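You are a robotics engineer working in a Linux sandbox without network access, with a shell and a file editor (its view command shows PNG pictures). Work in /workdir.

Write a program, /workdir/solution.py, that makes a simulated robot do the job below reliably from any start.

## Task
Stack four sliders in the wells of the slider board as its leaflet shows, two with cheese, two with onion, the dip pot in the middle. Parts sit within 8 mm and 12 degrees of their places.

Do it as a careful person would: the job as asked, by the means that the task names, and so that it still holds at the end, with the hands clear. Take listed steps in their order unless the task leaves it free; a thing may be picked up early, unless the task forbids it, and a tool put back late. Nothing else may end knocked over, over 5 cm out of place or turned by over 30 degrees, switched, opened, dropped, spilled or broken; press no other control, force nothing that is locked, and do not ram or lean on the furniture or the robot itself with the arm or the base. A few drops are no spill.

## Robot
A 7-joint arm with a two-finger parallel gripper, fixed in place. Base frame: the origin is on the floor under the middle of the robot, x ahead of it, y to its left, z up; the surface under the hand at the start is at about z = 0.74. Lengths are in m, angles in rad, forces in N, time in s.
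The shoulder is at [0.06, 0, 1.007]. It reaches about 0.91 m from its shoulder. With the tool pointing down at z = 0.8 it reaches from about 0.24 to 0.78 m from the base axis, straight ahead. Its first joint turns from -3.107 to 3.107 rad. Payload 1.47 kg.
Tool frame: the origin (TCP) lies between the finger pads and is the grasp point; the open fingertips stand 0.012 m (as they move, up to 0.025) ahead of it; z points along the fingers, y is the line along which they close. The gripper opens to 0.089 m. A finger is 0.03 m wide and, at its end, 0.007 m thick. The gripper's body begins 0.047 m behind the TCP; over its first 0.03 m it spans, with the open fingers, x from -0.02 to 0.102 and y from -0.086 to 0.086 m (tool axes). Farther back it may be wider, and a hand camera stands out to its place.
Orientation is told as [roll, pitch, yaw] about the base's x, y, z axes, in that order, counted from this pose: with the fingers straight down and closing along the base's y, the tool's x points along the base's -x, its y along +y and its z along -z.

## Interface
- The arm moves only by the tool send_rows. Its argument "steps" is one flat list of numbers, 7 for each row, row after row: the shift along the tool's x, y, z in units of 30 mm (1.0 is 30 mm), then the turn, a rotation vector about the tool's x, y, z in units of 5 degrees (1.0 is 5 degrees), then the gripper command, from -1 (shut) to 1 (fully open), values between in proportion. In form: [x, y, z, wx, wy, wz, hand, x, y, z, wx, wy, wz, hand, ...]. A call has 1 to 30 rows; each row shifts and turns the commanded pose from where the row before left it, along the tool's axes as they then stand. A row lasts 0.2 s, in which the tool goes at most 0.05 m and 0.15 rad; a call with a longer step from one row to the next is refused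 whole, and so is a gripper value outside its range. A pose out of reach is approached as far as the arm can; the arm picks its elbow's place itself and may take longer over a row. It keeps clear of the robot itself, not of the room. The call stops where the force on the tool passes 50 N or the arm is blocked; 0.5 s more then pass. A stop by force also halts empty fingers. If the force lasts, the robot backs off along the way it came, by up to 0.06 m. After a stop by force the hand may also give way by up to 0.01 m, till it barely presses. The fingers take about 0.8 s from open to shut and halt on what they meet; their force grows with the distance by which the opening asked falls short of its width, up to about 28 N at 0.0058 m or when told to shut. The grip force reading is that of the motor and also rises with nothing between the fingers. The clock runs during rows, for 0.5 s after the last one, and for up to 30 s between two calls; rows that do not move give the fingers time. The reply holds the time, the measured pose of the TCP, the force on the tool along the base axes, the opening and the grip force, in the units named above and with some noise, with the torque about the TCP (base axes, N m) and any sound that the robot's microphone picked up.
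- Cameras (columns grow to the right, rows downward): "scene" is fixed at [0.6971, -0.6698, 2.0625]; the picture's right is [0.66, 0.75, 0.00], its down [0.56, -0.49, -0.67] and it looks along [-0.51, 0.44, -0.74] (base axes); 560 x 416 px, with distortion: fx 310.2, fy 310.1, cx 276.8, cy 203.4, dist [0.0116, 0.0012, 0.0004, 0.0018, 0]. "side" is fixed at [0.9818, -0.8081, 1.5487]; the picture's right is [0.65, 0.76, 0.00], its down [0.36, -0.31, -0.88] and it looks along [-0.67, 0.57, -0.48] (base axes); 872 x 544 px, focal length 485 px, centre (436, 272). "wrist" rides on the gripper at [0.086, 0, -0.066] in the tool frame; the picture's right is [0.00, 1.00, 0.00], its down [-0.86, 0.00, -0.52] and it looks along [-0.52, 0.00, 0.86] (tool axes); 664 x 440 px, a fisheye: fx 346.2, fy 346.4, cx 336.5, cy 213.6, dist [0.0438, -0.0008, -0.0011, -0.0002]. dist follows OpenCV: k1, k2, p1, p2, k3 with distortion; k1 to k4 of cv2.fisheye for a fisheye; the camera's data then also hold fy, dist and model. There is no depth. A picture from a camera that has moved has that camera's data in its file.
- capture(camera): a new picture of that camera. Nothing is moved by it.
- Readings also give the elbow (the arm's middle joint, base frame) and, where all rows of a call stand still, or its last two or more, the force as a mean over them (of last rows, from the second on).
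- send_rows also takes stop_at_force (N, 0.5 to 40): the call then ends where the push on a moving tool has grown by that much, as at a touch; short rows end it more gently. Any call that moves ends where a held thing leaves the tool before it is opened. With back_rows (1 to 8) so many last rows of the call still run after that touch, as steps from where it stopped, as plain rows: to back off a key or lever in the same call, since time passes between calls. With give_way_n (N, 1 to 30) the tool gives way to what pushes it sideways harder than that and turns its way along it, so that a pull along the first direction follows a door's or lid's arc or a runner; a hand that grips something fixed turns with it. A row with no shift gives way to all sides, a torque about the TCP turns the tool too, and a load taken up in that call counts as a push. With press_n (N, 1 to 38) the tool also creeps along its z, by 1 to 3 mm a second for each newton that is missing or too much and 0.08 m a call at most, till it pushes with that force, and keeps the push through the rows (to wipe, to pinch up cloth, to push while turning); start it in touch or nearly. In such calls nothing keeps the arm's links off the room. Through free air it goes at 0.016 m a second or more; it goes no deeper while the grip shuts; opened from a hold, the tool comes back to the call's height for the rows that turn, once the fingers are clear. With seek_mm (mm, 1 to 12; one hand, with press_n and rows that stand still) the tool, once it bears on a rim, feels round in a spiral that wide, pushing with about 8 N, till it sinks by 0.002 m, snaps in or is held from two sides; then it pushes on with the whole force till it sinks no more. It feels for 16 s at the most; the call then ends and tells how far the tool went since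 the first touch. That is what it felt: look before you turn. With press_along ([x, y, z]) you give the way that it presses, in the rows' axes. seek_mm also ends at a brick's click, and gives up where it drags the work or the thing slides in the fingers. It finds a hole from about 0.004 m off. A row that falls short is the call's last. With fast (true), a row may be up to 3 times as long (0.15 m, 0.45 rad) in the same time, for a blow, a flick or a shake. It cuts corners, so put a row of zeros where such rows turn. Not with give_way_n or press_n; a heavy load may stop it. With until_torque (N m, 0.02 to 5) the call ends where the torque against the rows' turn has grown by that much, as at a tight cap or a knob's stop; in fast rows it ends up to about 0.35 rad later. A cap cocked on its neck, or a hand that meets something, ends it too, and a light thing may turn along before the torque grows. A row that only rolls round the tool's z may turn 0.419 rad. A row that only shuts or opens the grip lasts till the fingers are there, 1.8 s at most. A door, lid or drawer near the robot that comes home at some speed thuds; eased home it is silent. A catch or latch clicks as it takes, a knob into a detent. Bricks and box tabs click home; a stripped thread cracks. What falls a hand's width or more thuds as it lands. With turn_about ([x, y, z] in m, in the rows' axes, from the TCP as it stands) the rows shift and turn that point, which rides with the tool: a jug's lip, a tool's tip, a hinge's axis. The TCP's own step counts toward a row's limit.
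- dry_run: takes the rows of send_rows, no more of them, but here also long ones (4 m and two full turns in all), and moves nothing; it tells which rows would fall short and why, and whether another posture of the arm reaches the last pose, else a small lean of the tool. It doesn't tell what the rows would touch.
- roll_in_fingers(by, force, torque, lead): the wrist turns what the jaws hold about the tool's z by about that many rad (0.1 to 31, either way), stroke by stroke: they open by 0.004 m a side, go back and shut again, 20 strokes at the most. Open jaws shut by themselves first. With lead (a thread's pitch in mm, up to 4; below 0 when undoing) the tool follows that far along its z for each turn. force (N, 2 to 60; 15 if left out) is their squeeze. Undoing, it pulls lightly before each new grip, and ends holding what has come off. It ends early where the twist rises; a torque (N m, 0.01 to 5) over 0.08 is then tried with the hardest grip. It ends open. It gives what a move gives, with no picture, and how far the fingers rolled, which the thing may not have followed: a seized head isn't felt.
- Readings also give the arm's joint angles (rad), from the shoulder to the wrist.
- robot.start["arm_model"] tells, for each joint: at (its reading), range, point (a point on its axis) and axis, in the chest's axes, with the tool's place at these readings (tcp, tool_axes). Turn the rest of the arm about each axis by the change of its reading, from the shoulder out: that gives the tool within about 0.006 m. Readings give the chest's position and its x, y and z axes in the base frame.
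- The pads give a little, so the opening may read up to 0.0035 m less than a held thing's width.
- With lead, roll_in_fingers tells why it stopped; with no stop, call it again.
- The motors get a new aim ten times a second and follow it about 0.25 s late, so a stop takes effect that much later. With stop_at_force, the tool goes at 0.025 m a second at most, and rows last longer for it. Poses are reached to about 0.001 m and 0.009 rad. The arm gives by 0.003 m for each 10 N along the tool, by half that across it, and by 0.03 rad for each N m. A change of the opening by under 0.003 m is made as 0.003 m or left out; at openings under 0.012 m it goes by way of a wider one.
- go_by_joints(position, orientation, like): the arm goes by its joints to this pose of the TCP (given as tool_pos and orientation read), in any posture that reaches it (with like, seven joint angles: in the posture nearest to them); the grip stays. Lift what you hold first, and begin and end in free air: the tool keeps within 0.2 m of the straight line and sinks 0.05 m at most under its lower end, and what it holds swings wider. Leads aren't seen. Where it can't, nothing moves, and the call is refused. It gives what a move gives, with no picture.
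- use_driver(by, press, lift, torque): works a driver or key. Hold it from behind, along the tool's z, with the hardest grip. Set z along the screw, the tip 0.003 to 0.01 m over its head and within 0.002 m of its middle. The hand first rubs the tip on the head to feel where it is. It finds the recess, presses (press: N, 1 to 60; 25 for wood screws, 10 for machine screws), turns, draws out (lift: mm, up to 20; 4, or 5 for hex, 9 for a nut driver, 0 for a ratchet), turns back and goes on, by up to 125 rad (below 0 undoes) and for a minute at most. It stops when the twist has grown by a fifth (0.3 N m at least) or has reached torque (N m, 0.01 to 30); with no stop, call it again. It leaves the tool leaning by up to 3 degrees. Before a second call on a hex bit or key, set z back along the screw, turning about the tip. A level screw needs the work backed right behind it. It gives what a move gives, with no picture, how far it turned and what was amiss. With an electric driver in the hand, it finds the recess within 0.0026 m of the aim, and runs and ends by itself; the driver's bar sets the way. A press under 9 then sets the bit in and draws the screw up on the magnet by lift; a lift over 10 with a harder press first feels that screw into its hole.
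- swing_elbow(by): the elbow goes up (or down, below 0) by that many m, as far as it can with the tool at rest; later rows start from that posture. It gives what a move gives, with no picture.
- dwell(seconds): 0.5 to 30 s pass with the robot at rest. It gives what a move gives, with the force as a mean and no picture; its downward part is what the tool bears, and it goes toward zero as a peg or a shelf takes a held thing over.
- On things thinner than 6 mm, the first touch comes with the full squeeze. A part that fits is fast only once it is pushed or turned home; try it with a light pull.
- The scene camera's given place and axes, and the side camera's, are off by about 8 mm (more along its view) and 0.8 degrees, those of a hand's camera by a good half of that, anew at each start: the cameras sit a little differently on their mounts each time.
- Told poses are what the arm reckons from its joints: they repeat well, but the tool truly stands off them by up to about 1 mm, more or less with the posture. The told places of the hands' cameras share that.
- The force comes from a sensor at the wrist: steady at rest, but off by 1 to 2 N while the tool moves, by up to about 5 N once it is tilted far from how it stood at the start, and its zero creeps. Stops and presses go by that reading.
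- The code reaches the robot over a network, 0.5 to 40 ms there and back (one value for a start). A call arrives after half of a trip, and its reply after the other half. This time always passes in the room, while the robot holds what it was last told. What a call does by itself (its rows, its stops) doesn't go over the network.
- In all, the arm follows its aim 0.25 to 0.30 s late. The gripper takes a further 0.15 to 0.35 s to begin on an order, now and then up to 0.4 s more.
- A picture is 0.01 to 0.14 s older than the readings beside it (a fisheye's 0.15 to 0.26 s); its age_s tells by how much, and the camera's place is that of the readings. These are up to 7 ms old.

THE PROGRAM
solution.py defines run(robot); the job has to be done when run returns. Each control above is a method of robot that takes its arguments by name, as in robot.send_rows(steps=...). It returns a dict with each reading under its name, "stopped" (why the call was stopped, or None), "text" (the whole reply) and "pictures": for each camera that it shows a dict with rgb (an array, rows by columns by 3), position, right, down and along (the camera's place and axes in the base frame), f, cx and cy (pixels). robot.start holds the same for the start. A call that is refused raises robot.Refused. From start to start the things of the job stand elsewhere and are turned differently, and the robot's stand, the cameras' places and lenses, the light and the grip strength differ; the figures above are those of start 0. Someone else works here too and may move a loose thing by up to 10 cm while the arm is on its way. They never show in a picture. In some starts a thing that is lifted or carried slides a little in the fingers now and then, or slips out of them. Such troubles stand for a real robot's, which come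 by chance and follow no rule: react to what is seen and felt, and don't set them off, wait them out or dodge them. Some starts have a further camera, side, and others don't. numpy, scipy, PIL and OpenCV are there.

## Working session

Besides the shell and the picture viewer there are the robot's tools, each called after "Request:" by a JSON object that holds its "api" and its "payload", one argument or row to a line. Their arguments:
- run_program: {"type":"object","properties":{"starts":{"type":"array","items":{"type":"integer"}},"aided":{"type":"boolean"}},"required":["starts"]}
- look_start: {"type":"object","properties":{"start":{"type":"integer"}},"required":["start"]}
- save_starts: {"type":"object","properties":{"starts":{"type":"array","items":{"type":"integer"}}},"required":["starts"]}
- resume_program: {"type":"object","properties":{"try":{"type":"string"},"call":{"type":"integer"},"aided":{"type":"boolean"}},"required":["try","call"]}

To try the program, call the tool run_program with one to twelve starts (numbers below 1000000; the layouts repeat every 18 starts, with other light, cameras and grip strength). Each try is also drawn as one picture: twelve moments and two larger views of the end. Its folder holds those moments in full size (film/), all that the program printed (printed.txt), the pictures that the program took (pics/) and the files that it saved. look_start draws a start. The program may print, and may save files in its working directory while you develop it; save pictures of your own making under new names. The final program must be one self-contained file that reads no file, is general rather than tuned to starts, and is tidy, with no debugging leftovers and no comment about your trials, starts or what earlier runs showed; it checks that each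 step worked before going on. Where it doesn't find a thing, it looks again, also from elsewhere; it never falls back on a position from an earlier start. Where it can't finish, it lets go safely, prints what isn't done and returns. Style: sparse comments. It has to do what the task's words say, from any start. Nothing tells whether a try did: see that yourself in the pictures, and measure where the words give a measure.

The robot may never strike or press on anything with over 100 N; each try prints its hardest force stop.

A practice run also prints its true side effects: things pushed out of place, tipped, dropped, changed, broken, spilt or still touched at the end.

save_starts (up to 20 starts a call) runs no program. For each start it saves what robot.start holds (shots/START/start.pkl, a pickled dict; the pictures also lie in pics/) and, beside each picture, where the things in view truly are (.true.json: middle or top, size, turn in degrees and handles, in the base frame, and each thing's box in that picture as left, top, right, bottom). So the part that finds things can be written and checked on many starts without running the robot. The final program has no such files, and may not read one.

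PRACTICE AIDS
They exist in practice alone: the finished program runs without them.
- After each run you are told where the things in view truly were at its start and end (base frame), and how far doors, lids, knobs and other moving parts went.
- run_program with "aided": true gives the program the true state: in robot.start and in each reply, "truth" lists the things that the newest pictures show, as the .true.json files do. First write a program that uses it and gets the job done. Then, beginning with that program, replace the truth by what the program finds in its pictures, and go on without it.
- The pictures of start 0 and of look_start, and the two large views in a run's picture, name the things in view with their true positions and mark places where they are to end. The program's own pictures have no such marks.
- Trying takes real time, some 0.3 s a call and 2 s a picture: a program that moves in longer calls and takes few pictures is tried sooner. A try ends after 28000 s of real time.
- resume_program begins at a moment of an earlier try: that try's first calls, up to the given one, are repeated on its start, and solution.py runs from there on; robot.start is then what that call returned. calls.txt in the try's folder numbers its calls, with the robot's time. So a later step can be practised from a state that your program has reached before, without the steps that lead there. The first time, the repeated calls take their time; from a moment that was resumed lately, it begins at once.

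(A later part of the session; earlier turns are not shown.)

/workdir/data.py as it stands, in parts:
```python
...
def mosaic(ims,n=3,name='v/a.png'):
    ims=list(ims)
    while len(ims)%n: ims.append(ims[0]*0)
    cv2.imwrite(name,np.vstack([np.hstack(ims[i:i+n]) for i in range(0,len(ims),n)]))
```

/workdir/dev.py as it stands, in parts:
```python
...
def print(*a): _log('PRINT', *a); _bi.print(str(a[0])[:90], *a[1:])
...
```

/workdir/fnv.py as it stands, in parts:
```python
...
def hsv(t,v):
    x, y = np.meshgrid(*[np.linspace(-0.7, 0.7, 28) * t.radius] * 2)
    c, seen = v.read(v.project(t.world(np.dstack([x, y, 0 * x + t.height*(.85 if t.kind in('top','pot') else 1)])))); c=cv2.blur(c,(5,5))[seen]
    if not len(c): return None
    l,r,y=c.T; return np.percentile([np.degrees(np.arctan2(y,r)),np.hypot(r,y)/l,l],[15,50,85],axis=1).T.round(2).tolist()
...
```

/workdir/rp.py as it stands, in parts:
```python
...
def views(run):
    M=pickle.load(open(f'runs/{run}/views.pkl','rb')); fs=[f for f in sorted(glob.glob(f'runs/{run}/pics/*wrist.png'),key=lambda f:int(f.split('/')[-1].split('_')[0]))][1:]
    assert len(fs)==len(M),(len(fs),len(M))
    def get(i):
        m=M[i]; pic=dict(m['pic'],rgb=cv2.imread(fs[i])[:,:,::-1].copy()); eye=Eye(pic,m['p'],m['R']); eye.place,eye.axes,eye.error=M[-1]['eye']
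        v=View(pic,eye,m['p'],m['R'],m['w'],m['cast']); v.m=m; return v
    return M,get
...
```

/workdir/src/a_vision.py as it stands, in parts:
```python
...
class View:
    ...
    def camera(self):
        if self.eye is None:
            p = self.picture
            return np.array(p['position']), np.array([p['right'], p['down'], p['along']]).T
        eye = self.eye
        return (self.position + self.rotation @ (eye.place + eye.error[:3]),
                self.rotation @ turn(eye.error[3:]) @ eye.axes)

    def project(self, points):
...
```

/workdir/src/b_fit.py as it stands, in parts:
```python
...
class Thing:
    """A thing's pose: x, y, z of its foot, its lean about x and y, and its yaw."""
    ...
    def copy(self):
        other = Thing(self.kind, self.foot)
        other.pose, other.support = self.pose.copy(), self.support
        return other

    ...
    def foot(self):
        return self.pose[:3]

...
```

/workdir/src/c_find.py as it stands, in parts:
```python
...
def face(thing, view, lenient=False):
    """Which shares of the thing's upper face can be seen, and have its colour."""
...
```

```bash
cd /workdir && cat src/e_job.py; cat dev.py; cat build.sh; cat ts.py; cat rp.py; cat ob.py
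```

```text
ORDER = ('pot', 'base', 'patty', 'onion', 'cheese', 'top')
NAMES = dict(pot='dip pot', base='bun base', patty='patty', onion='onion', cheese='cheese', top='bun top')
# Wells count (away from the robot, to the left) from the middle of the board.
RECIPE = {
    (0, 0): ('pot',),
    (1, 1): ('base', 'patty', 'onion', 'top'),
    (1, -1): ('base', 'patty', 'onion', 'top'),
    (-1, 1): ('base', 'patty', 'cheese', 'top'),
    (-1, -1): ('base', 'patty', 'cheese', 'top'),
}
WELL_PITCH, WELL_FLOOR = 0.052, 0.012
# The opening to ask for, the opening that it gives on the part, and the fingertips' height over its foot.
GRIPS = {
    'pot': (0.0322, 0.035, 0.012),
    'base': (0.053, 0.0548, 0.006),
    'patty': (0.0525, 0.0544, 0.003),
    'onion': (0.046, 0.0477, -0.0015),
    'cheese': (0.042, 0.0437, -0.001),
    'top': (0.053, 0.0548, 0.002),
}
PLAY = 0.014
# Where to look for parts, in the board's frame.
NEARBY = [(0.05, -0.24), (0.07, 0), (0.05, 0.22), (-0.16, 0.22), (-0.18, 0), (-0.16, -0.24)]
FARTHER = [(-0.2, -0.42), (-0.05, -0.36), (0.12, -0.36), (0.16, -0.12), (0.16, 0.12), (0.12, 0.34),
           (-0.05, 0.32), (-0.2, 0.36), (-0.22, 0.12), (-0.05, 0.1), (-0.05, -0.12), (-0.22, -0.14)]
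HAND_CORNERS = np.array([[0.105, 0.03, -0.047], [0.105, -0.03, -0.047], [0.02, 0.086, -0.047], [0.02, -0.086, -0.047]])


class Job:
    def __init__(self, robot):
        self.robot, self.arm = robot, Arm(robot)
        self.eye = Eye(robot.start['pictures']['wrist'], self.arm.position, self.arm.rotation)
        self.cast = self.board = self.held = self.origin = None
        self.levels = dict.fromkeys(RECIPE, 0)
        self.loose, self.blocked, self.tries = [], [], Counter()

    def look(self):
        self.arm.wait()
        picture = self.robot.capture(camera='wrist')['pictures']['wrist']
        return View(picture, self.eye, self.arm.position, self.arm.rotation, self.arm.width, self.cast)

    def look_at(self, point, distance, twist=0.0):
        heading = azimuth(point)
        tilt = np.interp(np.hypot(*(point - SHOULDER)[:2]), [0.3, 0.55], [0, 0.42]) * np.cos(twist)
        for outward in np.arange(0, 0.7, 0.04):
            rotation = turn(-outward * unit(heading + np.pi / 2)) @ facing(heading + twist, tilt)
            position = point - rotation @ (self.eye.place + distance * self.eye.axes[:, 2])
            position[2] = max(position[2], TRAVEL)
            if within_reach(position, rotation):
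                break
        else:
            return None
        if np.hypot(*(position - SHOULDER)[:2]) < 0.22:
            position[:2] = (SHOULDER + 0.22 * unit(heading))[:2]
        self.arm.open_to(WIDEST)
        try:
            self.arm.travel(position, rotation)
        except Setback as setback:
            print(f'Leaving out a view: {setback}.')
            return None
        return self.look()

    def looks(self, points, distance, twists=(0.0,)):
        views = [self.look_at(point, distance, twist) for point in points for twist in twists]
        return [view for view in views if view]

    def seat(self, well, level):
        height = WELL_FLOOR + sum(Thing(kind, [0, 0, 0]).height for kind in RECIPE[well][:level])
        foot = self.board.world([*np.multiply(well, WELL_PITCH), height])
        return Thing(RECIPE[well][level], foot, self.board.pose[5])

    def placed(self):
        return [self.seat(well, level) for well in RECIPE for level in range(self.levels[well])]

    def missing(self):
        return [(kind, well) for kind in ORDER for well in RECIPE if kind in RECIPE[well][self.levels[well]:]]

    def find_board(self, eye=None):
        """Find the board, first where the room's camera suggests. Gives the views that it was fitted to."""
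        hint = spot_board(View(self.robot.capture(camera='scene')['pictures']['scene']))
        points = [thing.foot for thing in (hint, self.board) if thing]
        points += [[0, 0, TABLE] + 0.55 * unit(azimuth(self.arm.position) + a) for a in (0, -0.7, 0.7, -1.4, 1.4)]
        for point in points:
            view = self.look_at(point, 0.38)
            board = view and spot_board(view)
            if not board:
                continue
            heading = self.board.pose[5] if any(self.levels.values()) else azimuth(board.foot)
            board.pose[5] = heading + wrap(board.pose[5] - heading, np.pi / 2)
            self.board, self.cast = board, view.cast
            views = self.looks([board.top], 0.33) + self.looks([board.top], 0.235, (1.5, 0, -1.5))
            views = [view.without(self.placed()) for view in views]
            if not views:
                continue
            if eye:
                eye.error[:] = 0
            adjust([board], views, freedom('board', 0.02, 0.003), eye, (25, 15, 8, 5, 3, 2.5))
            if is_there(board, views):
                return views
        raise Setback('the board was not found')

    def prepare(self):
        """Calibrate the wrist camera on the board from all sides, and note the loose parts."""
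        for _ in range(3):
            views, around = self.find_board(self.eye), self.survey(NEARBY, 0.35)
            adjust([self.board], views + around, freedom('board', 0.005, 0.003), self.eye, (8, 5, 3, 2.5))
            if self.board.support > 0.75:
                return self.take_stock(around)
        raise Setback('the camera could not be calibrated on the board')

    def view_board(self):
        for attempt in range(3):
            if attempt:
                self.find_board()
            view = self.look_at(self.board.top, 0.25)
            board = view and follow(self.board, view.without(self.placed() + self.loose), 0.002, height=0)
            if board:
                self.board = board
                return view
        raise Setback('the board cannot be seen')

    def board_stays(self, view):
        """Whether each of the board's edges in view still has wood within it and none beyond."""
        view = view.without([*self.placed(), *self.loose, self.in_hand()])
        points, out, _ = self.board.outline(view)
        side_shows = ((view.camera()[0] - self.board.foot) @ self.board.rotation * out).sum(1) > self.board.radius
        bands = np.array([points - 0.004 * out, points + 0.005 * out - np.outer(side_shows, self.board.height * UP)])
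        colours, seen = view.read(view.project(self.board.world(bands)))
        light, red, yellow = np.moveaxis(colours, -1, 0)
        wood = (red > 0.1 * light) & (red > yellow)
        wrong, seen = np.reshape([seen & (wood != [[True], [False]]), seen], (2, 8, -1)).sum(-1)
        return np.all(wrong <= 0.6 * seen + 2)

    def is_real(self, part):
        """Behind the board stands the leaflet, with pictures of the parts."""
        behind = (part.foot - self.board.foot) @ unit(self.board.pose[5]) > 0.13
        return not behind or (part.support > 0.76 and part.foot[2] < TABLE + 0.017)

    def take_stock(self, views):
        kinds = [kind for kind in ORDER if any(kind == other for other, _ in self.missing())]
        taken = self.placed() + [Thing('patty', self.seat(well, 0).foot) for well in RECIPE if not self.levels[well]]
        found = [part for part in find_parts(views, kinds, self.board)
                 if self.is_real(part) and not any(map(part.coincides, taken))]
        self.loose = [part for part in self.loose if not any(map(part.coincides, found))] + found

    def survey(self, spots, distance):
        return self.looks([self.board.world([*spot, 0]) for spot in spots], distance)

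    def look_around(self, point):
        points = [[*point[:2], TABLE + 0.02] + side * unit(azimuth(point) + np.pi / 2) for side in (-0.06, 0.06)]
        self.take_stock(self.looks(points, 0.28))

    def supply(self, kind):
        """The loose parts of a kind; if none is known, look farther and farther."""
        for search in (None, (NEARBY, 0.35), (FARTHER, 0.3), (NEARBY + FARTHER, 0.22)):
            if search:
                self.take_stock(self.survey(*search))
            parts = [part for part in self.loose if part.kind == kind]
            if parts:
                return parts
        raise Setback(f'no {NAMES[kind]} was found')

    def clears_leaflet(self, point, position, rotation):
        """The leaflet leans back behind the board; allow for it standing right behind anything that lies farther."""
        ahead = unit(self.board.pose[5])
        wall = max(0.125, (point - self.board.foot) @ ahead + 0.05)
        corners = position + HAND_CORNERS @ rotation.T - self.board.foot
        return (corners @ ahead - 0.577 * corners[:, 2]).max() < wall - 0.02

    def grip_offset(self, part, rotation):
        """From a part's foot to the TCP: the pads meet it near their lower corner."""
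        _, width, height = GRIPS[part.kind]
        tip = tip_length(width)
        offset = -rotation @ [-min(0.006, 0.02 * rotation[2, 0]), 0, tip - 0.004]
        height = max(height, self.board.foot[2] + 0.0007 - part.foot[2])
        offset[2] = height - (rotation @ [-0.015, 0, tip])[2]
        return offset

    def finger_gap(self, part, heading):
        side = part.radius + PLAY / 2
        spots = np.array([[x, sign * (side + y), z] for x in (-0.015, 0, 0.015) for sign in (-1, 1)
                          for y, z in ((0, 0), (0.008, 0), (0.015, 0.01), (0.03, 0.04))])
        spots = part.foot + [0, 0, GRIPS[part.kind][2]] + spots @ about_z(heading).T
        others = [other for other in (self.board, *self.placed(), *self.loose)
                  if not part.coincides(other) and other.top[2] > part.foot[2] + 0.003]
        return min([np.maximum(other.distance(spots), spots[:, 2] - other.top[2]).min() for other in others] + [1])

    def plan_grip(self, part, seat):
        """The tool's rotation with the most room, the least twist and the least tilt."""
        radial, options = azimuth(part.foot), []
        headings = radial + np.radians(np.arange(-90, 91, 7.5))
        if part.kind == 'cheese':
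            headings = radial + wrap(part.pose[5] - radial + np.array([0, np.pi / 2]), np.pi)
        for heading in headings:
            for tilt in np.radians(np.arange(0, 38, 2)):
                rotation, final = facing(heading, tilt), facing(seat.pose[5], tilt)
                poses = [(thing.foot, thing.foot + self.grip_offset(thing, axes), axes)
                         for thing, axes in ((part, rotation), (seat, final))]
                if all(within_reach(np.array([*position[:2], TRAVEL]), axes) and within_reach(position, axes)
                       and self.clears_leaflet(point, position, axes) for point, position, axes in poses):
                    cost = 0.5 * abs(heading - radial) + 2 * tilt + 400 * max(0.006 - self.finger_gap(part, heading), 0)
                    cost += 8 * abs(part.pose[3:5] @ unit(heading)[:2])
                    cost += sum(1.5 * np.cos(heading - failed) ** 4 for place, failed in self.blocked
                                if np.linalg.norm(place - part.foot) < 0.01)
                    options.append((cost, rotation))
                    break
        if not options:
            raise Setback(f'the {NAMES[part.kind]} is out of reach')
        return min(options, key=lambda option: option[0])[1]

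    def holding(self, kind):
        for _ in range(3):
            if self.arm.squeeze > 1 and abs(self.arm.width - GRIPS[kind][1]) < 0.0035:
                return True
            self.arm.wait()
        return False

    def pick(self, part, seat):
        arm, name = self.arm, NAMES[part.kind]
        rotation = self.plan_grip(part, seat)
        arm.open_to(2 * part.radius + PLAY)
        arm.travel(part.foot + self.grip_offset(part, rotation), rotation)
        views = []
        for reach in (0.015, 0.008):
            views.append(self.look())
            seen = follow(part, views[-1], reach)
            if seen is None:
                raise Setback(f'the {name} is no longer where it was seen')
            part = settle_pose(seen, views, 0.004)
            if part.kind == 'cheese':
                rotation = about_z(wrap(part.pose[5] - yaw_of(rotation @ FLIP), np.pi / 2)) @ rotation
            position = part.foot + self.grip_offset(part, rotation)
            above = position + UP * (part.height + 0.008 - GRIPS[part.kind][2])
            if len(views) == 1:
                self.blocked.append((part.foot, yaw_of(rotation @ FLIP)))
                arm.go(above, rotation, step=0.005, touch=4)
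        if np.linalg.norm(arm.position - above) > 0.0015:
            arm.go(above, rotation)
        if arm.move(position, rotation, step=0.003, touch=3.5) and arm.position[2] > position[2] + 0.003:
            raise Setback(f'the fingers met something beside the {name}')
        arm.close(GRIPS[part.kind][0])
        if not self.holding(part.kind):
            raise Setback(f'the {name} was not gripped')
        self.blocked.pop()
        self.origin = arm.position, arm.rotation
        self.keep(part)

    def keep(self, part):
        self.held = part, self.arm.position, self.arm.rotation

    def in_hand(self, position=None, rotation=None):
        """The held part's pose with the tool as it stands, or at another pose."""
        part, pivot, axes = self.held
        if position is None:
            position, rotation = self.arm.position, self.arm.rotation
        return part.moved(rotation @ axes.T, pivot, position)

    def bring(self, foot, rotation, **options):
        """Take the held part's foot to a point. Tells whether a touch stopped it."""
        part = self.held[0]
        for _ in range(3):
            position = foot - self.in_hand(np.zeros(3), rotation).foot
            stopped = self.arm.move(position, rotation, **options)
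            if not self.holding(part.kind):
                raise Setback(f'the {NAMES[part.kind]} slipped out of the fingers')
            if not stopped and np.linalg.norm(self.arm.position - position) < 0.008:
                return False
            if stopped and options.get('touch') and 'left the tool' not in stopped:
                return True
            if 'left the tool' not in (stopped or ''):
                break
        raise Setback(f'the arm was held up ({stopped})')

    def upright(self, seat):
        """The tool's rotation that holds the part level and square with the board."""
        part = self.in_hand()
        rotation = self.arm.rotation
        if part.lean > 0.04:
            rotation = turn([*-part.pose[3:5], 0]) @ rotation
        spin = seat.pose[5] - yaw_of(rotation @ FLIP)
        if part.kind == 'cheese':
            spin += wrap(seat.pose[5] - part.pose[5] - spin, np.pi / 2)
        return about_z(spin) @ rotation

    def carry(self, goal, rotation):
        part = self.in_hand()
        path = np.linspace(part.foot, goal, 30)
        below = [other.top[2] for other in (self.board, *self.placed(), *self.loose)
                 if other.distance(path).min() < 0.06]
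        height = max(part.foot[2], goal[2], *below) + 0.016 + part.radius * part.lean
        self.bring(np.array([*part.foot[:2], height]), self.arm.rotation, step=0.015)
        self.bring(np.array([*goal[:2], height]), rotation, step=0.025)

    def measure_hold(self, view):
        """See whether the part sits as it was gripped, or has slid along or across the fingers."""
        guesses = []
        for axis, doubt in ((None, 0), (2, 0.08), (0, 0.18)):
            part = self.in_hand()
            if axis is not None:
                slide_onto(part, view, 0.01, axes=[self.arm.rotation[:, axis]])
            adjust([part], [view], freedom(part.kind, 0.001, 0.001), widths=(4, 3, 2.5))
            guesses.append((part.support - doubt, part))
        best = max(guesses, key=lambda guess: guess[0])[1]
        if best.support > 0.4:
            self.keep(best)

    def place(self, well):
        level = self.levels[well]
        seat = self.seat(well, level)
        name = NAMES[seat.kind]
        self.carry(seat.foot, self.upright(seat))
        self.bring(seat.foot + 0.014 * UP, self.arm.rotation, step=0.004, touch=3)
        for nudge in ((0, 0), (0, 0), (1, 0), (-1, 0), (0, 1), (0, -1)):
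            view = self.look()
            self.measure_hold(view)
            if self.tries[well, level] < 4 and not self.board_stays(view):
                raise Setback('the board is no longer where it was seen')
            foot, rotation = seat.foot + seat.rotation[:, :2] @ nudge * 0.0015, self.upright(seat)
            self.bring(foot + 0.0075 * UP, rotation, step=0.003, touch=3)
            if not self.bring(foot - 0.012 * UP, rotation, step=0.001, touch=2.5):
                raise Setback(f'nothing was felt under the {name}')
            if level > 0 or self.in_hand().foot[2] < foot[2] + 0.003:
                break
            self.bring(self.in_hand().foot + 0.008 * UP, rotation, step=0.004)
        else:
            raise Setback(f'the {name} does not go into its well')
        if self.in_hand().foot[2] > foot[2] + 0.008:
            raise Setback(f'something lies where the {name} belongs')
        self.let_go()
        self.levels[well] += 1

    def let_go(self):
        self.arm.release(2 * self.held[0].radius + PLAY)
        self.held = None
        self.arm.rise()

    def make_safe(self):
        """Put back what is held and lift the hand. Tells where to look for the part."""
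        arm = self.arm
        if self.held and self.holding(self.held[0].kind):
            try:
                foot = self.in_hand(*self.origin).foot
                self.carry(foot, self.origin[1])
            except Setback:
                pass
            arm.move(arm.position - UP * (self.in_hand().foot[2] - TABLE + 0.005), step=0.002, touch=2.5)
            self.let_go()
        elif arm.squeeze > 0.8:
            arm.release(arm.width + 0.01)
        self.held = None
        point = arm.position + 0.02 * arm.rotation[:, 2]
        arm.rise()
        return point

    def sits(self, well, level, view):
        seat = self.seat(well, level)
        part = follow(seat, view, 0.01, height=0.001, lean=0.03)
        slack = 1 if self.tries[well, level] < 3 else 1.4
        return (part and np.linalg.norm(part.foot - seat.foot) < 0.0045 * slack and part.lean < 0.11 * slack
                and abs(part.pose[5] - seat.pose[5]) < 0.11 * slack)

    def covered(self, seat):
        return any(part.foot[2] > seat.top[2] - 0.6 * seat.height and seat.distance(part.foot) < 0.8 * part.radius
                   for part in self.loose)

    def inspect(self):
        """Check the board and the uppermost part in each well; what is out of place counts as loose again."""
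        view = self.view_board()
        for well, level in self.levels.items():
            fallen = [part for part in self.loose if level < len(RECIPE[well]) and self.seat(well, level).coincides(part)]
            if fallen and self.sits(well, level, view):
                self.loose.remove(fallen[0])
                self.levels[well] += 1
            elif level and not self.covered(seat := self.seat(well, level - 1)):
                if self.sits(well, level - 1, view) or any(
                        self.sits(well, level - 1, other) for other in self.looks([seat.top], 0.22, (0, 1.0))):
                    continue
                self.levels[well] -= 1
                self.look_around(seat.top)
                if self.covered(seat) and not any(map(seat.coincides, self.loose)):
                    self.levels[well] += 1

    def choose(self):
        """The next well and its part: a part that has strayed onto the board, else the well farthest from any."""
        kind = self.missing()[0][0]
        parts = self.supply(kind)
        strays = [part for part in parts if self.board.distance(part.foot) < 0.015]
        parts, choices = strays or parts, []
        for well in [well for other, well in self.missing() if other == kind]:
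            gaps = [np.hypot(*(part.foot - self.seat(well, self.levels[well]).foot)[:2]) for part in parts]
            choices.append((min(gaps), well, parts[np.argmin(gaps)]))
        choices.sort(key=lambda choice: choice[0])
        return choices[0 if strays else -1][1:]

    def recover(self):
        for last in (False, False, True):
            try:
                self.look_around(self.make_safe())
                return self.inspect()
            except Setback:
                if last:
                    raise

    def work(self):
        self.prepare()
        while self.missing():
            well, part = self.choose()
            self.tries[well, self.levels[well]] += 1
            if self.tries[well, self.levels[well]] > 10:
                raise Setback(f'the {NAMES[part.kind]} could not be placed')
            self.loose.remove(part)
            try:
                self.pick(part, self.seat(well, self.levels[well]))
                self.place(well)
                self.inspect()
            except Setback as setback:
                print(f'Trying again: {setback}.')
                self.recover()


def run(robot):
    job = Job(robot)
    try:
        job.work()
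        job.arm.rise(TRAVEL + 0.06)
    except Setback as setback:
        print(f'Stopping: {setback}.')
        try:
            job.make_safe()
        except Setback as further:
            print(f'The hand may not be clear: {further}.')
    missing = Counter(NAMES[kind] for kind, _ in job.missing())
    if missing:
        print('Not done:', ', '.join(f'{count} x {name}' for name, count in missing.items()))
    else:
        print('Done: four sliders and the dip pot are on the board.')


import pickle as _pk, time as _tm, traceback as _tb, builtins as _bi
_LOG = open('trace.txt', 'w'); _VIEWS = []; _ST = {'truth': None, 'time': 0, 'n': 0}
_K = {'dip pot': 'pot', 'bun base': 'base', 'grilled patty': 'patty', 'cheese square': 'cheese', 'onion slice': 'onion', 'bun top': 'top', 'slider board': 'board'}
def _log(*a): _bi.print('%6.1f' % _ST['time'], *a, file=_LOG); _LOG.flush()
def print(*a): _log('PRINT', *a); _bi.print(str(a[0])[:90], *a[1:])
def _cmp(t):
    if t is None: return 'None'
    s = '%s %s lean %.1f sup %.2f' % (t.kind, np.round(t.foot * 1000, 1).tolist(), np.degrees(t.lean), t.support)
    T = [x for x in _ST['truth'] or [] if _K.get(x['name']) == t.kind]
    if T:
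        x = min(T, key=lambda x: np.linalg.norm(x['centre'] - t.foot)); d = (t.world([0, 0, t.height / 2]) - x['centre']) * 1000
        s += ' ERR %s tilt %s' % (np.round(d, 1).tolist(), x['tilt'])
        if t.kind in SQUARE: s += ' dyaw %.1f' % np.degrees(wrap(t.pose[5] - np.radians(x['yaw']), np.pi / 2))
    return s
_note = Arm.note
def note(self, r):
    out = _note(self, r); _ST['time'] = r['time']; _ST['n'] += 1
    if r.get('truth'): _ST['truth'] = r['truth']
    _log('   .', _ST['n'], r['tool_pos'], r['orientation'], 'F', r['contact_force'], 'w', r['grip_width'], r['gripper_force'], 'q', ' '.join('%.1f' % q for q in r['joint angles']), (out or '')[:70]); return out
Arm.note = note
_unw = Arm.unwind
def _unwind(self): _log('UNWIND', self.joints); _unw(self)
Arm.unwind = _unwind
_look = Job.look
def look(self):
    v = _look(self); _ST['n'] += 1
    _VIEWS.append(dict(pic={k: x for k, x in v.picture.items() if k != 'rgb'}, p=v.position, R=v.rotation, w=self.arm.width, truth=_ST['truth'], eye=(self.eye.place, self.eye.axes, self.eye.error.copy()), cast=self.cast,
                       board=self.board and self.board.pose.copy(), levels=dict(self.levels), held=self.held and (self.held[0].kind, self.in_hand().pose), loose=[(t.kind, t.pose.copy()) for t in self.loose]))
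    _log('PIC', len(_VIEWS) - 1); return v
Job.look = look
def _wrapf(name):
    f = globals()[name]
    def g(*a, **k):
        r = f(*a, **k)
        if name == 'follow' or _ST.get('pick'): _log(name, _cmp(r) if r else 'None ' + _cmp(a[0]))
        return r
    globals()[name] = g
_wrapf('follow'); _wrapf('settle_pose')
def _wrapm(name, before=None, after=None):
    f = getattr(Job, name)
    def g(self, *a, **k):
        if before: before(self, *a)
        try: r = f(self, *a, **k)
        finally:
            if name == 'pick': _ST['pick'] = False
        if after: after(self, r, *a)
        return r
    setattr(Job, name, g)
_wrapm('pick', lambda s, p, seat: (_ST.update(pick=True), _log('PICK', _cmp(p))), lambda s, r, *a: _log('GRIPPED', s.arm.width, s.arm.squeeze))
_wrapm('plan_grip', None, lambda s, r, p, seat: _log('PLAN twist %.0f tilt %.0f gap %.1f' % (np.degrees(twist_of(p.foot, r)), np.degrees(np.arcsin(r[2, 0])), 1000 * s.finger_gap(p, yaw_of(r @ FLIP)))))
_wrapm('measure_hold', lambda s, v: _log('HOLD0', _cmp(s.in_hand())), lambda s, r, v: _log('HOLD1', _cmp(s.in_hand())))
_wrapm('let_go', lambda s: _log('LETGO', _cmp(s.in_hand())))
_wrapm('place', lambda s, w: _log('PLACE', w, _cmp(s.seat(w, s.levels[w]))), lambda s, r, w: _log('PLACED', w, _cmp(s.seat(w, s.levels[w] - 1))))
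_wrapm('prepare', None, lambda s, r: _log('CALIB', _cmp(s.board), np.round(s.eye.error * 1000, 1)))
_wrapm('find_board', None, lambda s, r, *a: _log('BOARD', _cmp(s.board), np.round(s.eye.error * 1000, 1)))
_wrapm('take_stock', None, lambda s, r, v: [_log('STOCK', _cmp(t)) for t in s.loose])
_wrapm('sits', None, lambda s, r, w, l, v: r or _log('NOTSIT', w, l))
_run = run
def run(robot):
    t0 = _tm.process_time()
    try: _run(robot)
    except Exception: _log(_tb.format_exc()); raise
    finally: _log('CPU', _tm.process_time() - t0); _pk.dump(_VIEWS, open('views.pkl', 'wb'))
#!/bin/bash
cd /workdir; cat src/?_*.py > solution.py; [ "$1" = final ] || cat dev.py >> solution.py; python -c "import ast;ast.parse(open('solution.py').read())" && wc -l solution.py
# replay take_stock on given pictures
from rp import *
import sys
for a in sys.argv[1:]:
    run,pics=a.split(':'); M,get=views(run); pics=[int(x) for x in pics.split(',')]
    j=job(M[pics[-1]]); j.loose=[]; j.take_stock([get(i) for i in pics])
    print(a,[(t.kind,(t.foot*1000).round().tolist(),round(t.support,2)) for t in j.loose if j.board.distance(t.foot)<0.05], len(j.loose))
from data import *
G=lib('a','b','c','d','e'); globals().update(G)
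def views(run):
    M=pickle.load(open(f'runs/{run}/views.pkl','rb')); fs=[f for f in sorted(glob.glob(f'runs/{run}/pics/*wrist.png'),key=lambda f:int(f.split('/')[-1].split('_')[0]))][1:]
    assert len(fs)==len(M),(len(fs),len(M))
    def get(i):
        m=M[i]; pic=dict(m['pic'],rgb=cv2.imread(fs[i])[:,:,::-1].copy()); eye=Eye(pic,m['p'],m['R']); eye.place,eye.axes,eye.error=M[-1]['eye']
        v=View(pic,eye,m['p'],m['R'],m['w'],m['cast']); v.m=m; return v
    return M,get
def mk(kind,pose): t=Thing(kind,[0,0,0]); t.pose[:]=pose; return t
def draw(v,things=(),txt='',k=1):
    im=v.picture['rgb'][:,:,::-1].copy(); im[v.free==0]=im[v.free==0]//2+np.uint8([60,0,0]); im=cv2.resize(im,None,fx=k,fy=k,interpolation=cv2.INTER_CUBIC)
    for t in things:
        P,px,n,w,seen=find_edges(t,v,2.5); q=v.project(t.world(P))
        for a,b,ww,s in zip(q,px,w,seen):
            if s: cv2.circle(im,tuple(np.round((a+.5)*k-.5).astype(int)),1,(0,255,0) if ww*np.exp(-(np.linalg.norm(a-b)/2)**2)>.5 else (0,0,255),-1)
    cv2.putText(im,txt,(4,16),0,0.55,(0,255,0),1); return im
def job(m):
    j=Job.__new__(Job); j.board=mk('board',m['board']); j.levels=m['levels']; j.loose=[mk(*x) for x in m['loose']]; return j
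from rp import *
from fnv import crop,hsv
import sys
ims=[]
def show(run,kind,foot,n=6):
    M,get=views(run); k=0
    for i in range(len(M)):
        if k>=n: break
        if M[i]['board'] is None or i<5: continue
        t=Thing(kind,foot); v=get(i)
        if face(t,v)[0]<0.8 or np.linalg.norm((v.camera()[0]-t.foot)[:2])>0.2: continue
        adjust([t],[v],freedom(kind,0.003,0.002)); k+=1
        print(run,i,kind,'sup %.2f'%t.support,np.round(face(t,v),2),'glare %.2f'%v.glare,hsv(t,v)); ims.append(crop(v,t,f'{run[9:]} {i}'))
if __name__=='__main__':
    show('029_start97','base',[0.194,0.552,0.744])
    show('029_start106','onion',[0.561,0.229,0.7485],3); show('029_start106','onion',[0.620,0.288,0.7485],3)
    mosaic(ims,6)
```

```bash
cd /workdir && cat data.py | head -50; cat fnv.py; for r in 029_start97 029_start106; do grep -m 20 STOCK runs/$r/trace.txt | cut -c1-130; echo; done; ls runs | wc -l; ls runs | tail -30
```

```text
import pickle,numpy as np,cv2,glob
np.set_printoptions(suppress=True,linewidth=200,precision=3)
S6=[0,1,2,3,4,5,6,7,8,9,10,12]; S7=[11,13,14,15,16,17]
def load(s): return pickle.load(open(f'runs/{"006" if s in S6 else "007"}_start{s}/log.pkl','rb'))
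def lib(*names):
    g={}
    exec(compile('\n'.join(open(f).read() for n in names for f in glob.glob(f'src/{n}_*.py')),'lib','exec'),g); return g
def mosaic(ims,n=3,name='v/a.png'):
    ims=list(ims)
    while len(ims)%n: ims.append(ims[0]*0)
    cv2.imwrite(name,np.vstack([np.hstack(ims[i:i+n]) for i in range(0,len(ims),n)]))
# show failed follow() cases: run:pic:index-of-failure
from rp import *
import sys,re
def cases(run):
    pic=None;out=[]
    for l in open(f'runs/{run}/trace.txt'):
        if ' PIC ' in l: pic=int(l.split()[-1])
        m=re.search(r'follow None (\w+) (\[.*?\])',l)
        if m: out.append((pic,m[1],np.array(eval(m[2]))/1000))
    return out
def hsv(t,v):
    x, y = np.meshgrid(*[np.linspace(-0.7, 0.7, 28) * t.radius] * 2)
    c, seen = v.read(v.project(t.world(np.dstack([x, y, 0 * x + t.height*(.85 if t.kind in('top','pot') else 1)])))); c=cv2.blur(c,(5,5))[seen]
    if not len(c): return None
    l,r,y=c.T; return np.percentile([np.degrees(np.arctan2(y,r)),np.hypot(r,y)/l,l],[15,50,85],axis=1).T.round(2).tolist()
def crop(v,t,txt,half=110):
    im=draw(v,[t]); c=v.project(t.top).astype(int); im=cv2.copyMakeBorder(im,300,300,300,300,0)
    r=int(max(40,1.6*np.ptp(v.project(t.world(t.outline(v)[0])),axis=0).max()/2)); r=min(r,280)
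    im=cv2.resize(im[c[1]+300-r:c[1]+300+r,c[0]+300-r:c[0]+300+r],(300,300),interpolation=cv2.INTER_CUBIC); cv2.putText(im,txt,(4,16),0,0.5,(0,255,255),1); return im
if __name__=='__main__':
  ims=[]
  for a in sys.argv[1:]:
    run,pics=a.split(':'); M,get=views(run)
    for pic,kind,foot in cases(run):
        if str(pic) not in pics.split(','): continue
        v=get(pic); best=None
        for yaw in (np.radians(np.arange(0,90,5)) if kind=='cheese' else [0]):
            t=Thing(kind,foot,yaw); slide_onto(t,v,0.005,[0]); adjust([t],[v],freedom(kind,0.003,0.002))
            if best is None or t.support>best.support: best=t
        t=best; print(run,pic,kind,'sup %.2f'%t.support,np.round(face(t,v),2),((t.foot-foot)*1000).round(1),hsv(t,v)); ims.append(crop(v,t,f'{run[9:]} {pic} {kind}'))
  mosaic(ims,6)
  40.1 STOCK onion [544.1, 287.1, 749.8] lean 0.0 sup 0.95 ERR [0.1, 0.1, 1.3] tilt 0
  40.1 STOCK cheese [486.9, 227.2, 748.9] lean 0.0 sup 0.97 ERR [-0.1, 0.2, 0.4] tilt 0 dyaw 0.3
  40.1 STOCK patty [481.9, 357.9, 743.7] lean 0.0 sup 0.93 ERR [-0.1, -0.1, -0.3] tilt 0
  40.1 STOCK onion [601.3, 347.2, 749.4] lean 0.0 sup 0.90 ERR [57.3, 60.2, 0.9] tilt 0
  40.1 STOCK cheese [429.4, 166.6, 747.2] lean 0.0 sup 0.90 ERR [-0.6, -0.4, -1.3] tilt 0 dyaw 0.4
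  40.1 STOCK pot [289.0, 372.7, 739.8] lean 0.0 sup 0.96 ERR [0.0, -0.3, -0.2] tilt 0
  40.1 STOCK top [76.3, 551.7, 743.9] lean 0.0 sup 0.95 ERR [0.3, -0.3, 0.4] tilt 0
  40.1 STOCK patty [180.8, 400.9, 740.5] lean 0.0 sup 0.97 ERR [-0.2, -0.1, 0.5] tilt 0
  40.1 STOCK base [136.0, 492.9, 744.0] lean 0.0 sup 0.86 ERR [-0.0, -0.1, -0.0] tilt 0
  40.1 STOCK patty [354.4, 224.8, 745.8] lean 0.0 sup 0.93 ERR [1.4, 0.8, 1.8] tilt 0
  40.1 STOCK base [253.2, 610.7, 743.4] lean 0.0 sup 0.85 ERR [0.2, -0.3, -0.6] tilt 0
  40.1 STOCK patty [268.9, 279.9, 739.9] lean 0.0 sup 0.97 ERR [-0.1, -0.1, -0.1] tilt 0
  62.1 STOCK cheese [429.4, 166.6, 747.2] lean 0.0 sup 0.90 ERR [-0.6, -0.4, -1.3] tilt 0 dyaw 0.4
  62.1 STOCK top [76.3, 551.7, 743.9] lean 0.0 sup 0.95 ERR [0.3, -0.3, 0.4] tilt 0
  62.1 STOCK base [136.0, 492.9, 744.0] lean 0.0 sup 0.86 ERR [-0.0, -0.1, -0.0] tilt 0
  62.1 STOCK base [253.2, 610.7, 743.4] lean 0.0 sup 0.85 ERR [0.2, -0.3, -0.6] tilt 0
  62.1 STOCK pot [349.5, 334.0, 738.7] lean 0.0 sup 0.91 ERR [0.5, 0.0, -1.3] tilt 0
  62.1 STOCK patty [483.0, 358.0, 743.0] lean 0.0 sup 0.84 ERR [1.0, -0.0, -1.0] tilt 0
  62.1 STOCK patty [181.9, 401.8, 742.8] lean 0.0 sup 0.97 ERR [0.9, 0.8, 2.8] tilt 0
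  62.1 STOCK patty [269.9, 279.9, 738.7] lean 0.0 sup 0.85 ERR [0.9, -0.1, -1.3] tilt 0

  40.7 STOCK patty [320.1, 322.4, 742.7] lean 0.0 sup 0.94 ERR [1.1, 0.4, 2.7] tilt 0
  40.7 STOCK top [145.1, 526.8, 743.7] lean 0.0 sup 0.95 ERR [-0.9, -0.2, 0.2] tilt 0
  40.7 STOCK cheese [502.3, 170.4, 748.5] lean 0.0 sup 0.94 ERR [0.3, 0.4, 0.0] tilt 0 dyaw 0.3
  40.7 STOCK base [208.1, 470.9, 743.9] lean 0.0 sup 0.79 ERR [0.1, -0.1, -0.1] tilt 0
  40.7 STOCK top [245.6, 652.7, 744.1] lean 0.0 sup 0.95 ERR [-0.4, 0.7, 0.6] tilt 0
  40.7 STOCK base [263.4, 532.8, 743.6] lean 0.0 sup 0.80 ERR [-0.6, 0.8, -0.4] tilt 0
  40.7 STOCK base [318.7, 594.6, 743.9] lean 0.0 sup 0.86 ERR [-0.3, 0.6, -0.1] tilt 0
  40.7 STOCK top [338.6, 716.3, 740.5] lean 0.0 sup 0.95 ERR [92.6, 64.3, -3.0] tilt 0
  40.7 STOCK top [89.1, 464.0, 741.0] lean 0.0 sup 0.98 ERR [-0.9, -1.0, -2.5] tilt 0
  40.7 STOCK patty [501.2, 288.7, 744.5] lean 0.0 sup 0.96 ERR [0.2, 0.7, 0.5] tilt 0
  40.7 STOCK patty [559.4, 347.5, 744.0] lean 0.0 sup 0.96 ERR [-0.6, 0.5, 0.0] tilt 0
  40.7 STOCK patty [412.0, 183.0, 744.4] lean 0.0 sup 0.91 ERR [-0.0, -0.0, 0.4] tilt 0
  40.7 STOCK pot [238.9, 288.7, 739.7] lean 0.0 sup 0.74 ERR [-1.1, -0.3, -0.3] tilt 0
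  62.3 STOCK cheese [502.3, 170.4, 748.5] lean 0.0 sup 0.94 ERR [0.3, 0.4, 0.0] tilt 0 dyaw 0.3
  62.3 STOCK top [245.6, 652.7, 744.1] lean 0.0 sup 0.95 ERR [-0.4, 0.7, 0.6] tilt 0
  62.3 STOCK base [263.4, 532.8, 743.6] lean 0.0 sup 0.80 ERR [-0.6, 0.8, -0.4] tilt 0
  62.3 STOCK base [318.7, 594.6, 743.9] lean 0.0 sup 0.86 ERR [-0.3, 0.6, -0.1] tilt 0
  62.3 STOCK top [338.6, 716.3, 740.5] lean 0.0 sup 0.95 ERR [92.6, 64.3, -3.0] tilt 0
  62.3 STOCK patty [501.2, 288.7, 744.5] lean 0.0 sup 0.96 ERR [0.2, 0.7, 0.5] tilt 0
  62.3 STOCK patty [559.4, 347.5, 744.0] lean 0.0 sup 0.96 ERR [-0.6, 0.5, 0.0] tilt 0

85
019_start24
019_start25
019_start26
020_start18
021_start18
022_start27
022_start28
022_start29
022_start30
022_start31
022_start32
022_start33
022_start34
022_start35
023_start33
023_start36
023_start37
023_start38
023_start39
023_start40
023_start41
023_start42
029_start103
029_start106
029_start134
029_start140
029_start42
029_start56
029_start68
029_start97
```

```bash
cd /workdir && cat > mo.py <<'E'
from rp import *
import sys
run,pics=sys.argv[1].split(':'); M,get=views(run)
ims=[get(int(i)).picture['rgb'][:,:,::-1].copy() for i in pics.split(',')]
mosaic(ims,int(sys.argv[2]) if len(sys.argv)>2 else 3)
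E
python mo.py 029_start97:5,6,7,8,9,10
```

```text
(no output)
```

View /workdir/v/a.png

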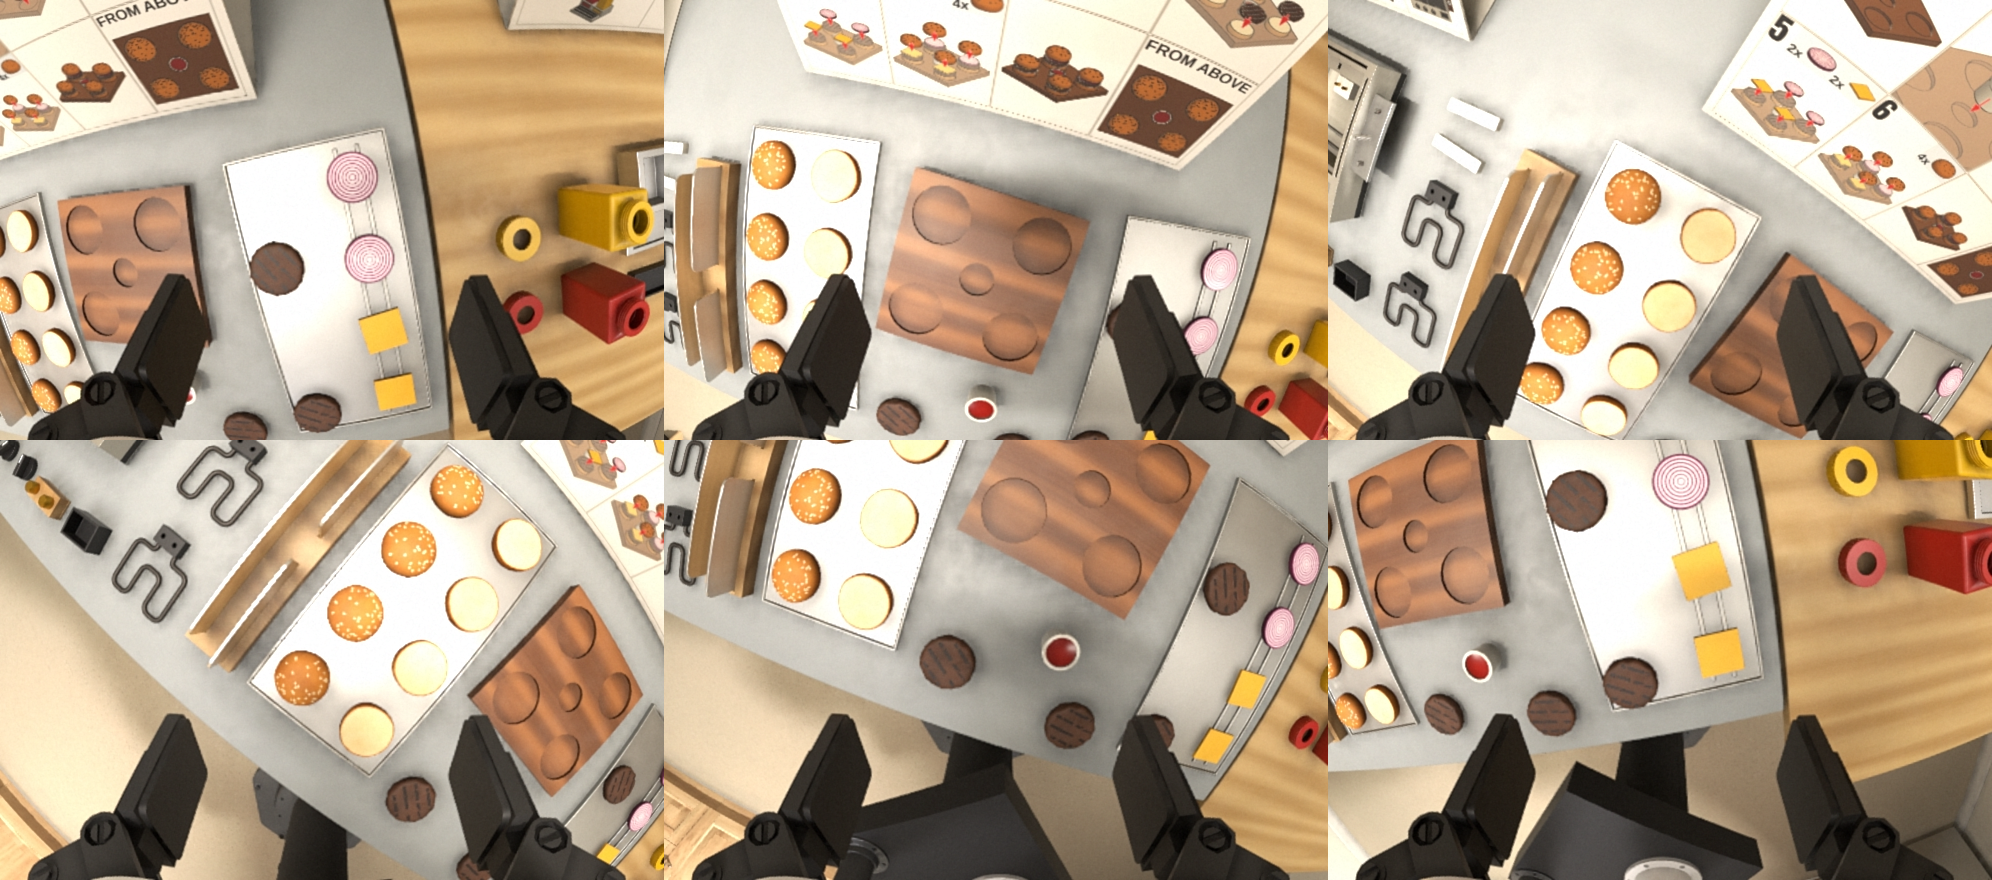

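```bash
cd /workdir && nproc && cat > cs.py <<'E'
from rp import *
from fnv import hsv
import sys
K = {'dip pot': 'pot', 'bun base': 'base', 'grilled patty': 'patty', 'cheese square': 'cheese', 'onion slice': 'onion', 'bun top': 'top'}
for run in sys.argv[2:]:
    M,get=views(run); T=M[5]['truth']
    for i in range(5,11):
        v=get(i)
        for x in T:
            k=K.get(x['name'])
            if k not in sys.argv[1].split(','): continue
            t=Thing(k,[0,0,0],np.radians(x['yaw'])); t.foot[:]=np.array(x['centre'])-[0,0,t.height/2]
            f=face(t,v)
            if f[0]<0.8 or np.linalg.norm((v.camera()[0]-t.foot)[:2])>0.25: continue
            px=v.project(t.top).astype(int); rgb=v.picture['rgb'][px[1]-8:px[1]+9,px[0]-8:px[0]+9].reshape(-1,3)
            print(run[9:],i,k,'%.2f'%f[1],'glare %.2f'%v.glare,hsv(t,v),np.median(rgb,0),v.cast.round(2))
E
python cs.py base,top 029_start97; python cs.py base,onion,cheese 029_start106
```

```text
2
97 6 base 0.00 glare 1.18 [[-150.5, 124.24, 158.29], [0.03, 0.04, 0.05], [1.24, 1.25, 1.26]] [255. 255. 234.] [1.03 1.   0.94]
97 7 base 0.91 glare 1.15 [[96.71, 99.12, 100.91], [0.15, 0.17, 0.23], [1.13, 1.16, 1.17]] [255. 255. 200.] [1.03 1.   0.94]
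97 7 top 0.25 glare 1.15 [[48.87, 56.77, 62.51], [0.46, 0.55, 0.61], [0.84, 0.88, 0.93]] [254. 197. 102.] [1.03 1.   0.94]
97 7 base 1.00 glare 1.15 [[82.72, 87.39, 94.29], [0.26, 0.27, 0.28], [1.08, 1.1, 1.12]] [255. 245. 173.] [1.03 1.   0.94]
97 7 top 0.61 glare 1.15 [[46.95, 50.03, 54.34], [0.48, 0.56, 0.62], [0.83, 0.86, 0.9]] [254. 185. 102.] [1.03 1.   0.94]
97 7 base 1.00 glare 1.15 [[69.88, 73.71, 78.74], [0.27, 0.28, 0.3], [1.03, 1.05, 1.07]] [255. 227. 157.] [1.03 1.   0.94]
97 8 base 1.00 glare 1.23 [[68.61, 81.82, 94.71], [0.25, 0.26, 0.28], [1.11, 1.16, 1.2]] [255. 240. 170.] [1.03 1.   0.94]
97 8 top 0.96 glare 1.23 [[40.24, 42.15, 43.99], [0.58, 0.66, 0.72], [0.74, 0.8, 0.85]] [236. 151.  80.] [1.03 1.   0.94]
97 8 base 0.30 glare 1.23 [[94.64, 103.81, 135.88], [0.03, 0.09, 0.19], [1.23, 1.27, 1.31]] [255. 255. 225.] [1.03 1.   0.94]
97 8 top 0.40 glare 1.23 [[47.06, 53.33, 63.05], [0.49, 0.55, 0.62], [0.89, 0.94, 0.98]] [254. 195. 103.] [1.03 1.   0.94]
97 8 base 0.11 glare 1.23 [[101.43, 103.83, 106.69], [0.1, 0.12, 0.14], [1.25, 1.26, 1.27]] [255. 255. 212.] [1.03 1.   0.94]
97 8 top 0.23 glare 1.23 [[50.4, 54.36, 59.52], [0.46, 0.54, 0.62], [0.89, 0.94, 0.99]] [254. 194. 106.] [1.03 1.   0.94]
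97 8 base 0.03 glare 1.23 [[102.9, 108.98, 117.96], [0.06, 0.08, 0.12], [1.26, 1.28, 1.29]] [255. 255. 220.] [1.03 1.   0.94]
97 9 base 0.54 glare 1.43 [[98.53, 101.19, 103.01], [0.12, 0.14, 0.17], [1.43, 1.45, 1.46]] [255. 255. 206.] [1.03 1.   0.94]
97 9 top 0.79 glare 1.43 [[44.46, 47.12, 50.55], [0.49, 0.59, 0.65], [1.0, 1.04, 1.1]] [254. 173.  90.] [1.03 1.   0.94]
97 9 base 0.09 glare 1.43 [[102.02, 108.04, 111.79], [0.07, 0.09, 0.13], [1.45, 1.48, 1.48]] [255. 255. 219.] [1.03 1.   0.94]
97 9 top 0.48 glare 1.43 [[44.62, 50.39, 57.05], [0.45, 0.57, 0.65], [1.0, 1.06, 1.13]] [254. 186.  95.] [1.03 1.   0.94]
106 5 cheese 0.71 glare 1.30 [[88.79, 89.63, 90.35], [0.69, 0.71, 0.73], [1.06, 1.07, 1.08]] [255. 241.  93.] [1.05 1.   0.92]
106 5 onion 0.49 glare 1.30 [[-99.59, -75.27, -62.86], [0.08, 0.09, 0.1], [1.31, 1.33, 1.37]] [255. 248. 245.] [1.05 1.   0.92]
106 6 base 1.00 glare 1.33 [[101.18, 102.79, 104.32], [0.21, 0.23, 0.26], [1.28, 1.3, 1.31]] [255. 255. 181.] [1.05 1.   0.92]
106 7 base 1.00 glare 1.34 [[97.89, 102.21, 103.38], [0.23, 0.24, 0.28], [1.28, 1.31, 1.32]] [255. 255. 182.] [1.05 1.   0.92]
106 7 base 1.00 glare 1.34 [[75.27, 82.45, 85.56], [0.26, 0.28, 0.29], [1.2, 1.22, 1.24]] [255. 234. 159.] [1.05 1.   0.92]
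106 7 base 1.00 glare 1.34 [[77.45, 79.85, 82.89], [0.27, 0.28, 0.29], [1.2, 1.21, 1.23]] [255. 230. 155.] [1.05 1.   0.92]
106 8 base 1.00 glare 1.38 [[87.0, 90.25, 94.58], [0.26, 0.26, 0.27], [1.28, 1.3, 1.31]] [255. 241. 166.] [1.05 1.   0.92]
106 8 base 1.00 glare 1.38 [[98.0, 102.39, 105.72], [0.19, 0.24, 0.26], [1.33, 1.35, 1.37]] [255. 255. 186.] [1.05 1.   0.92]
106 8 base 1.00 glare 1.38 [[96.03, 99.1, 101.27], [0.26, 0.27, 0.28], [1.31, 1.33, 1.34]] [255. 251. 173.] [1.05 1.   0.92]
106 8 base 1.00 glare 1.38 [[98.03, 101.3, 102.43], [0.24, 0.26, 0.29], [1.32, 1.34, 1.35]] [255. 255. 176.] [1.05 1.   0.92]
106 9 base 0.05 glare 1.19 [[113.85, 120.73, 129.01], [0.08, 0.1, 0.12], [1.21, 1.22, 1.23]] [255. 255. 214.] [1.05 1.   0.92]
106 9 base 0.02 glare 1.19 [[114.89, 126.91, 135.88], [0.07, 0.08, 0.12], [1.21, 1.22, 1.23]] [255. 255. 217.] [1.05 1.   0.92]
106 9 base 0.96 glare 1.19 [[105.34, 107.11, 109.47], [0.15, 0.18, 0.19], [1.18, 1.19, 1.19]] [255. 255. 196.] [1.05 1.   0.92]
106 9 onion 0.02 glare 1.19 [[-118.06, -117.49, -115.66], [0.1, 0.1, 0.1], [1.29, 1.29, 1.29]] [255. 255. 255.] [1.05 1.   0.92]
106 10 cheese 1.00 glare 1.37 [[86.23, 86.55, 86.92], [0.74, 0.74, 0.75], [1.09, 1.09, 1.1]] [255. 234.  84.] [1.05 1.   0.92]
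106 10 cheese 1.00 glare 1.37 [[83.71, 84.91, 85.3], [0.7, 0.72, 0.73], [1.08, 1.09, 1.09]] [255. 231.  87.] [1.05 1.   0.92]
106 10 onion 0.33 glare 1.37 [[-115.53, -93.3, -61.43], [0.08, 0.09, 0.1], [1.37, 1.42, 1.47]] [255. 253. 251.] [1.05 1.   0.92]
```

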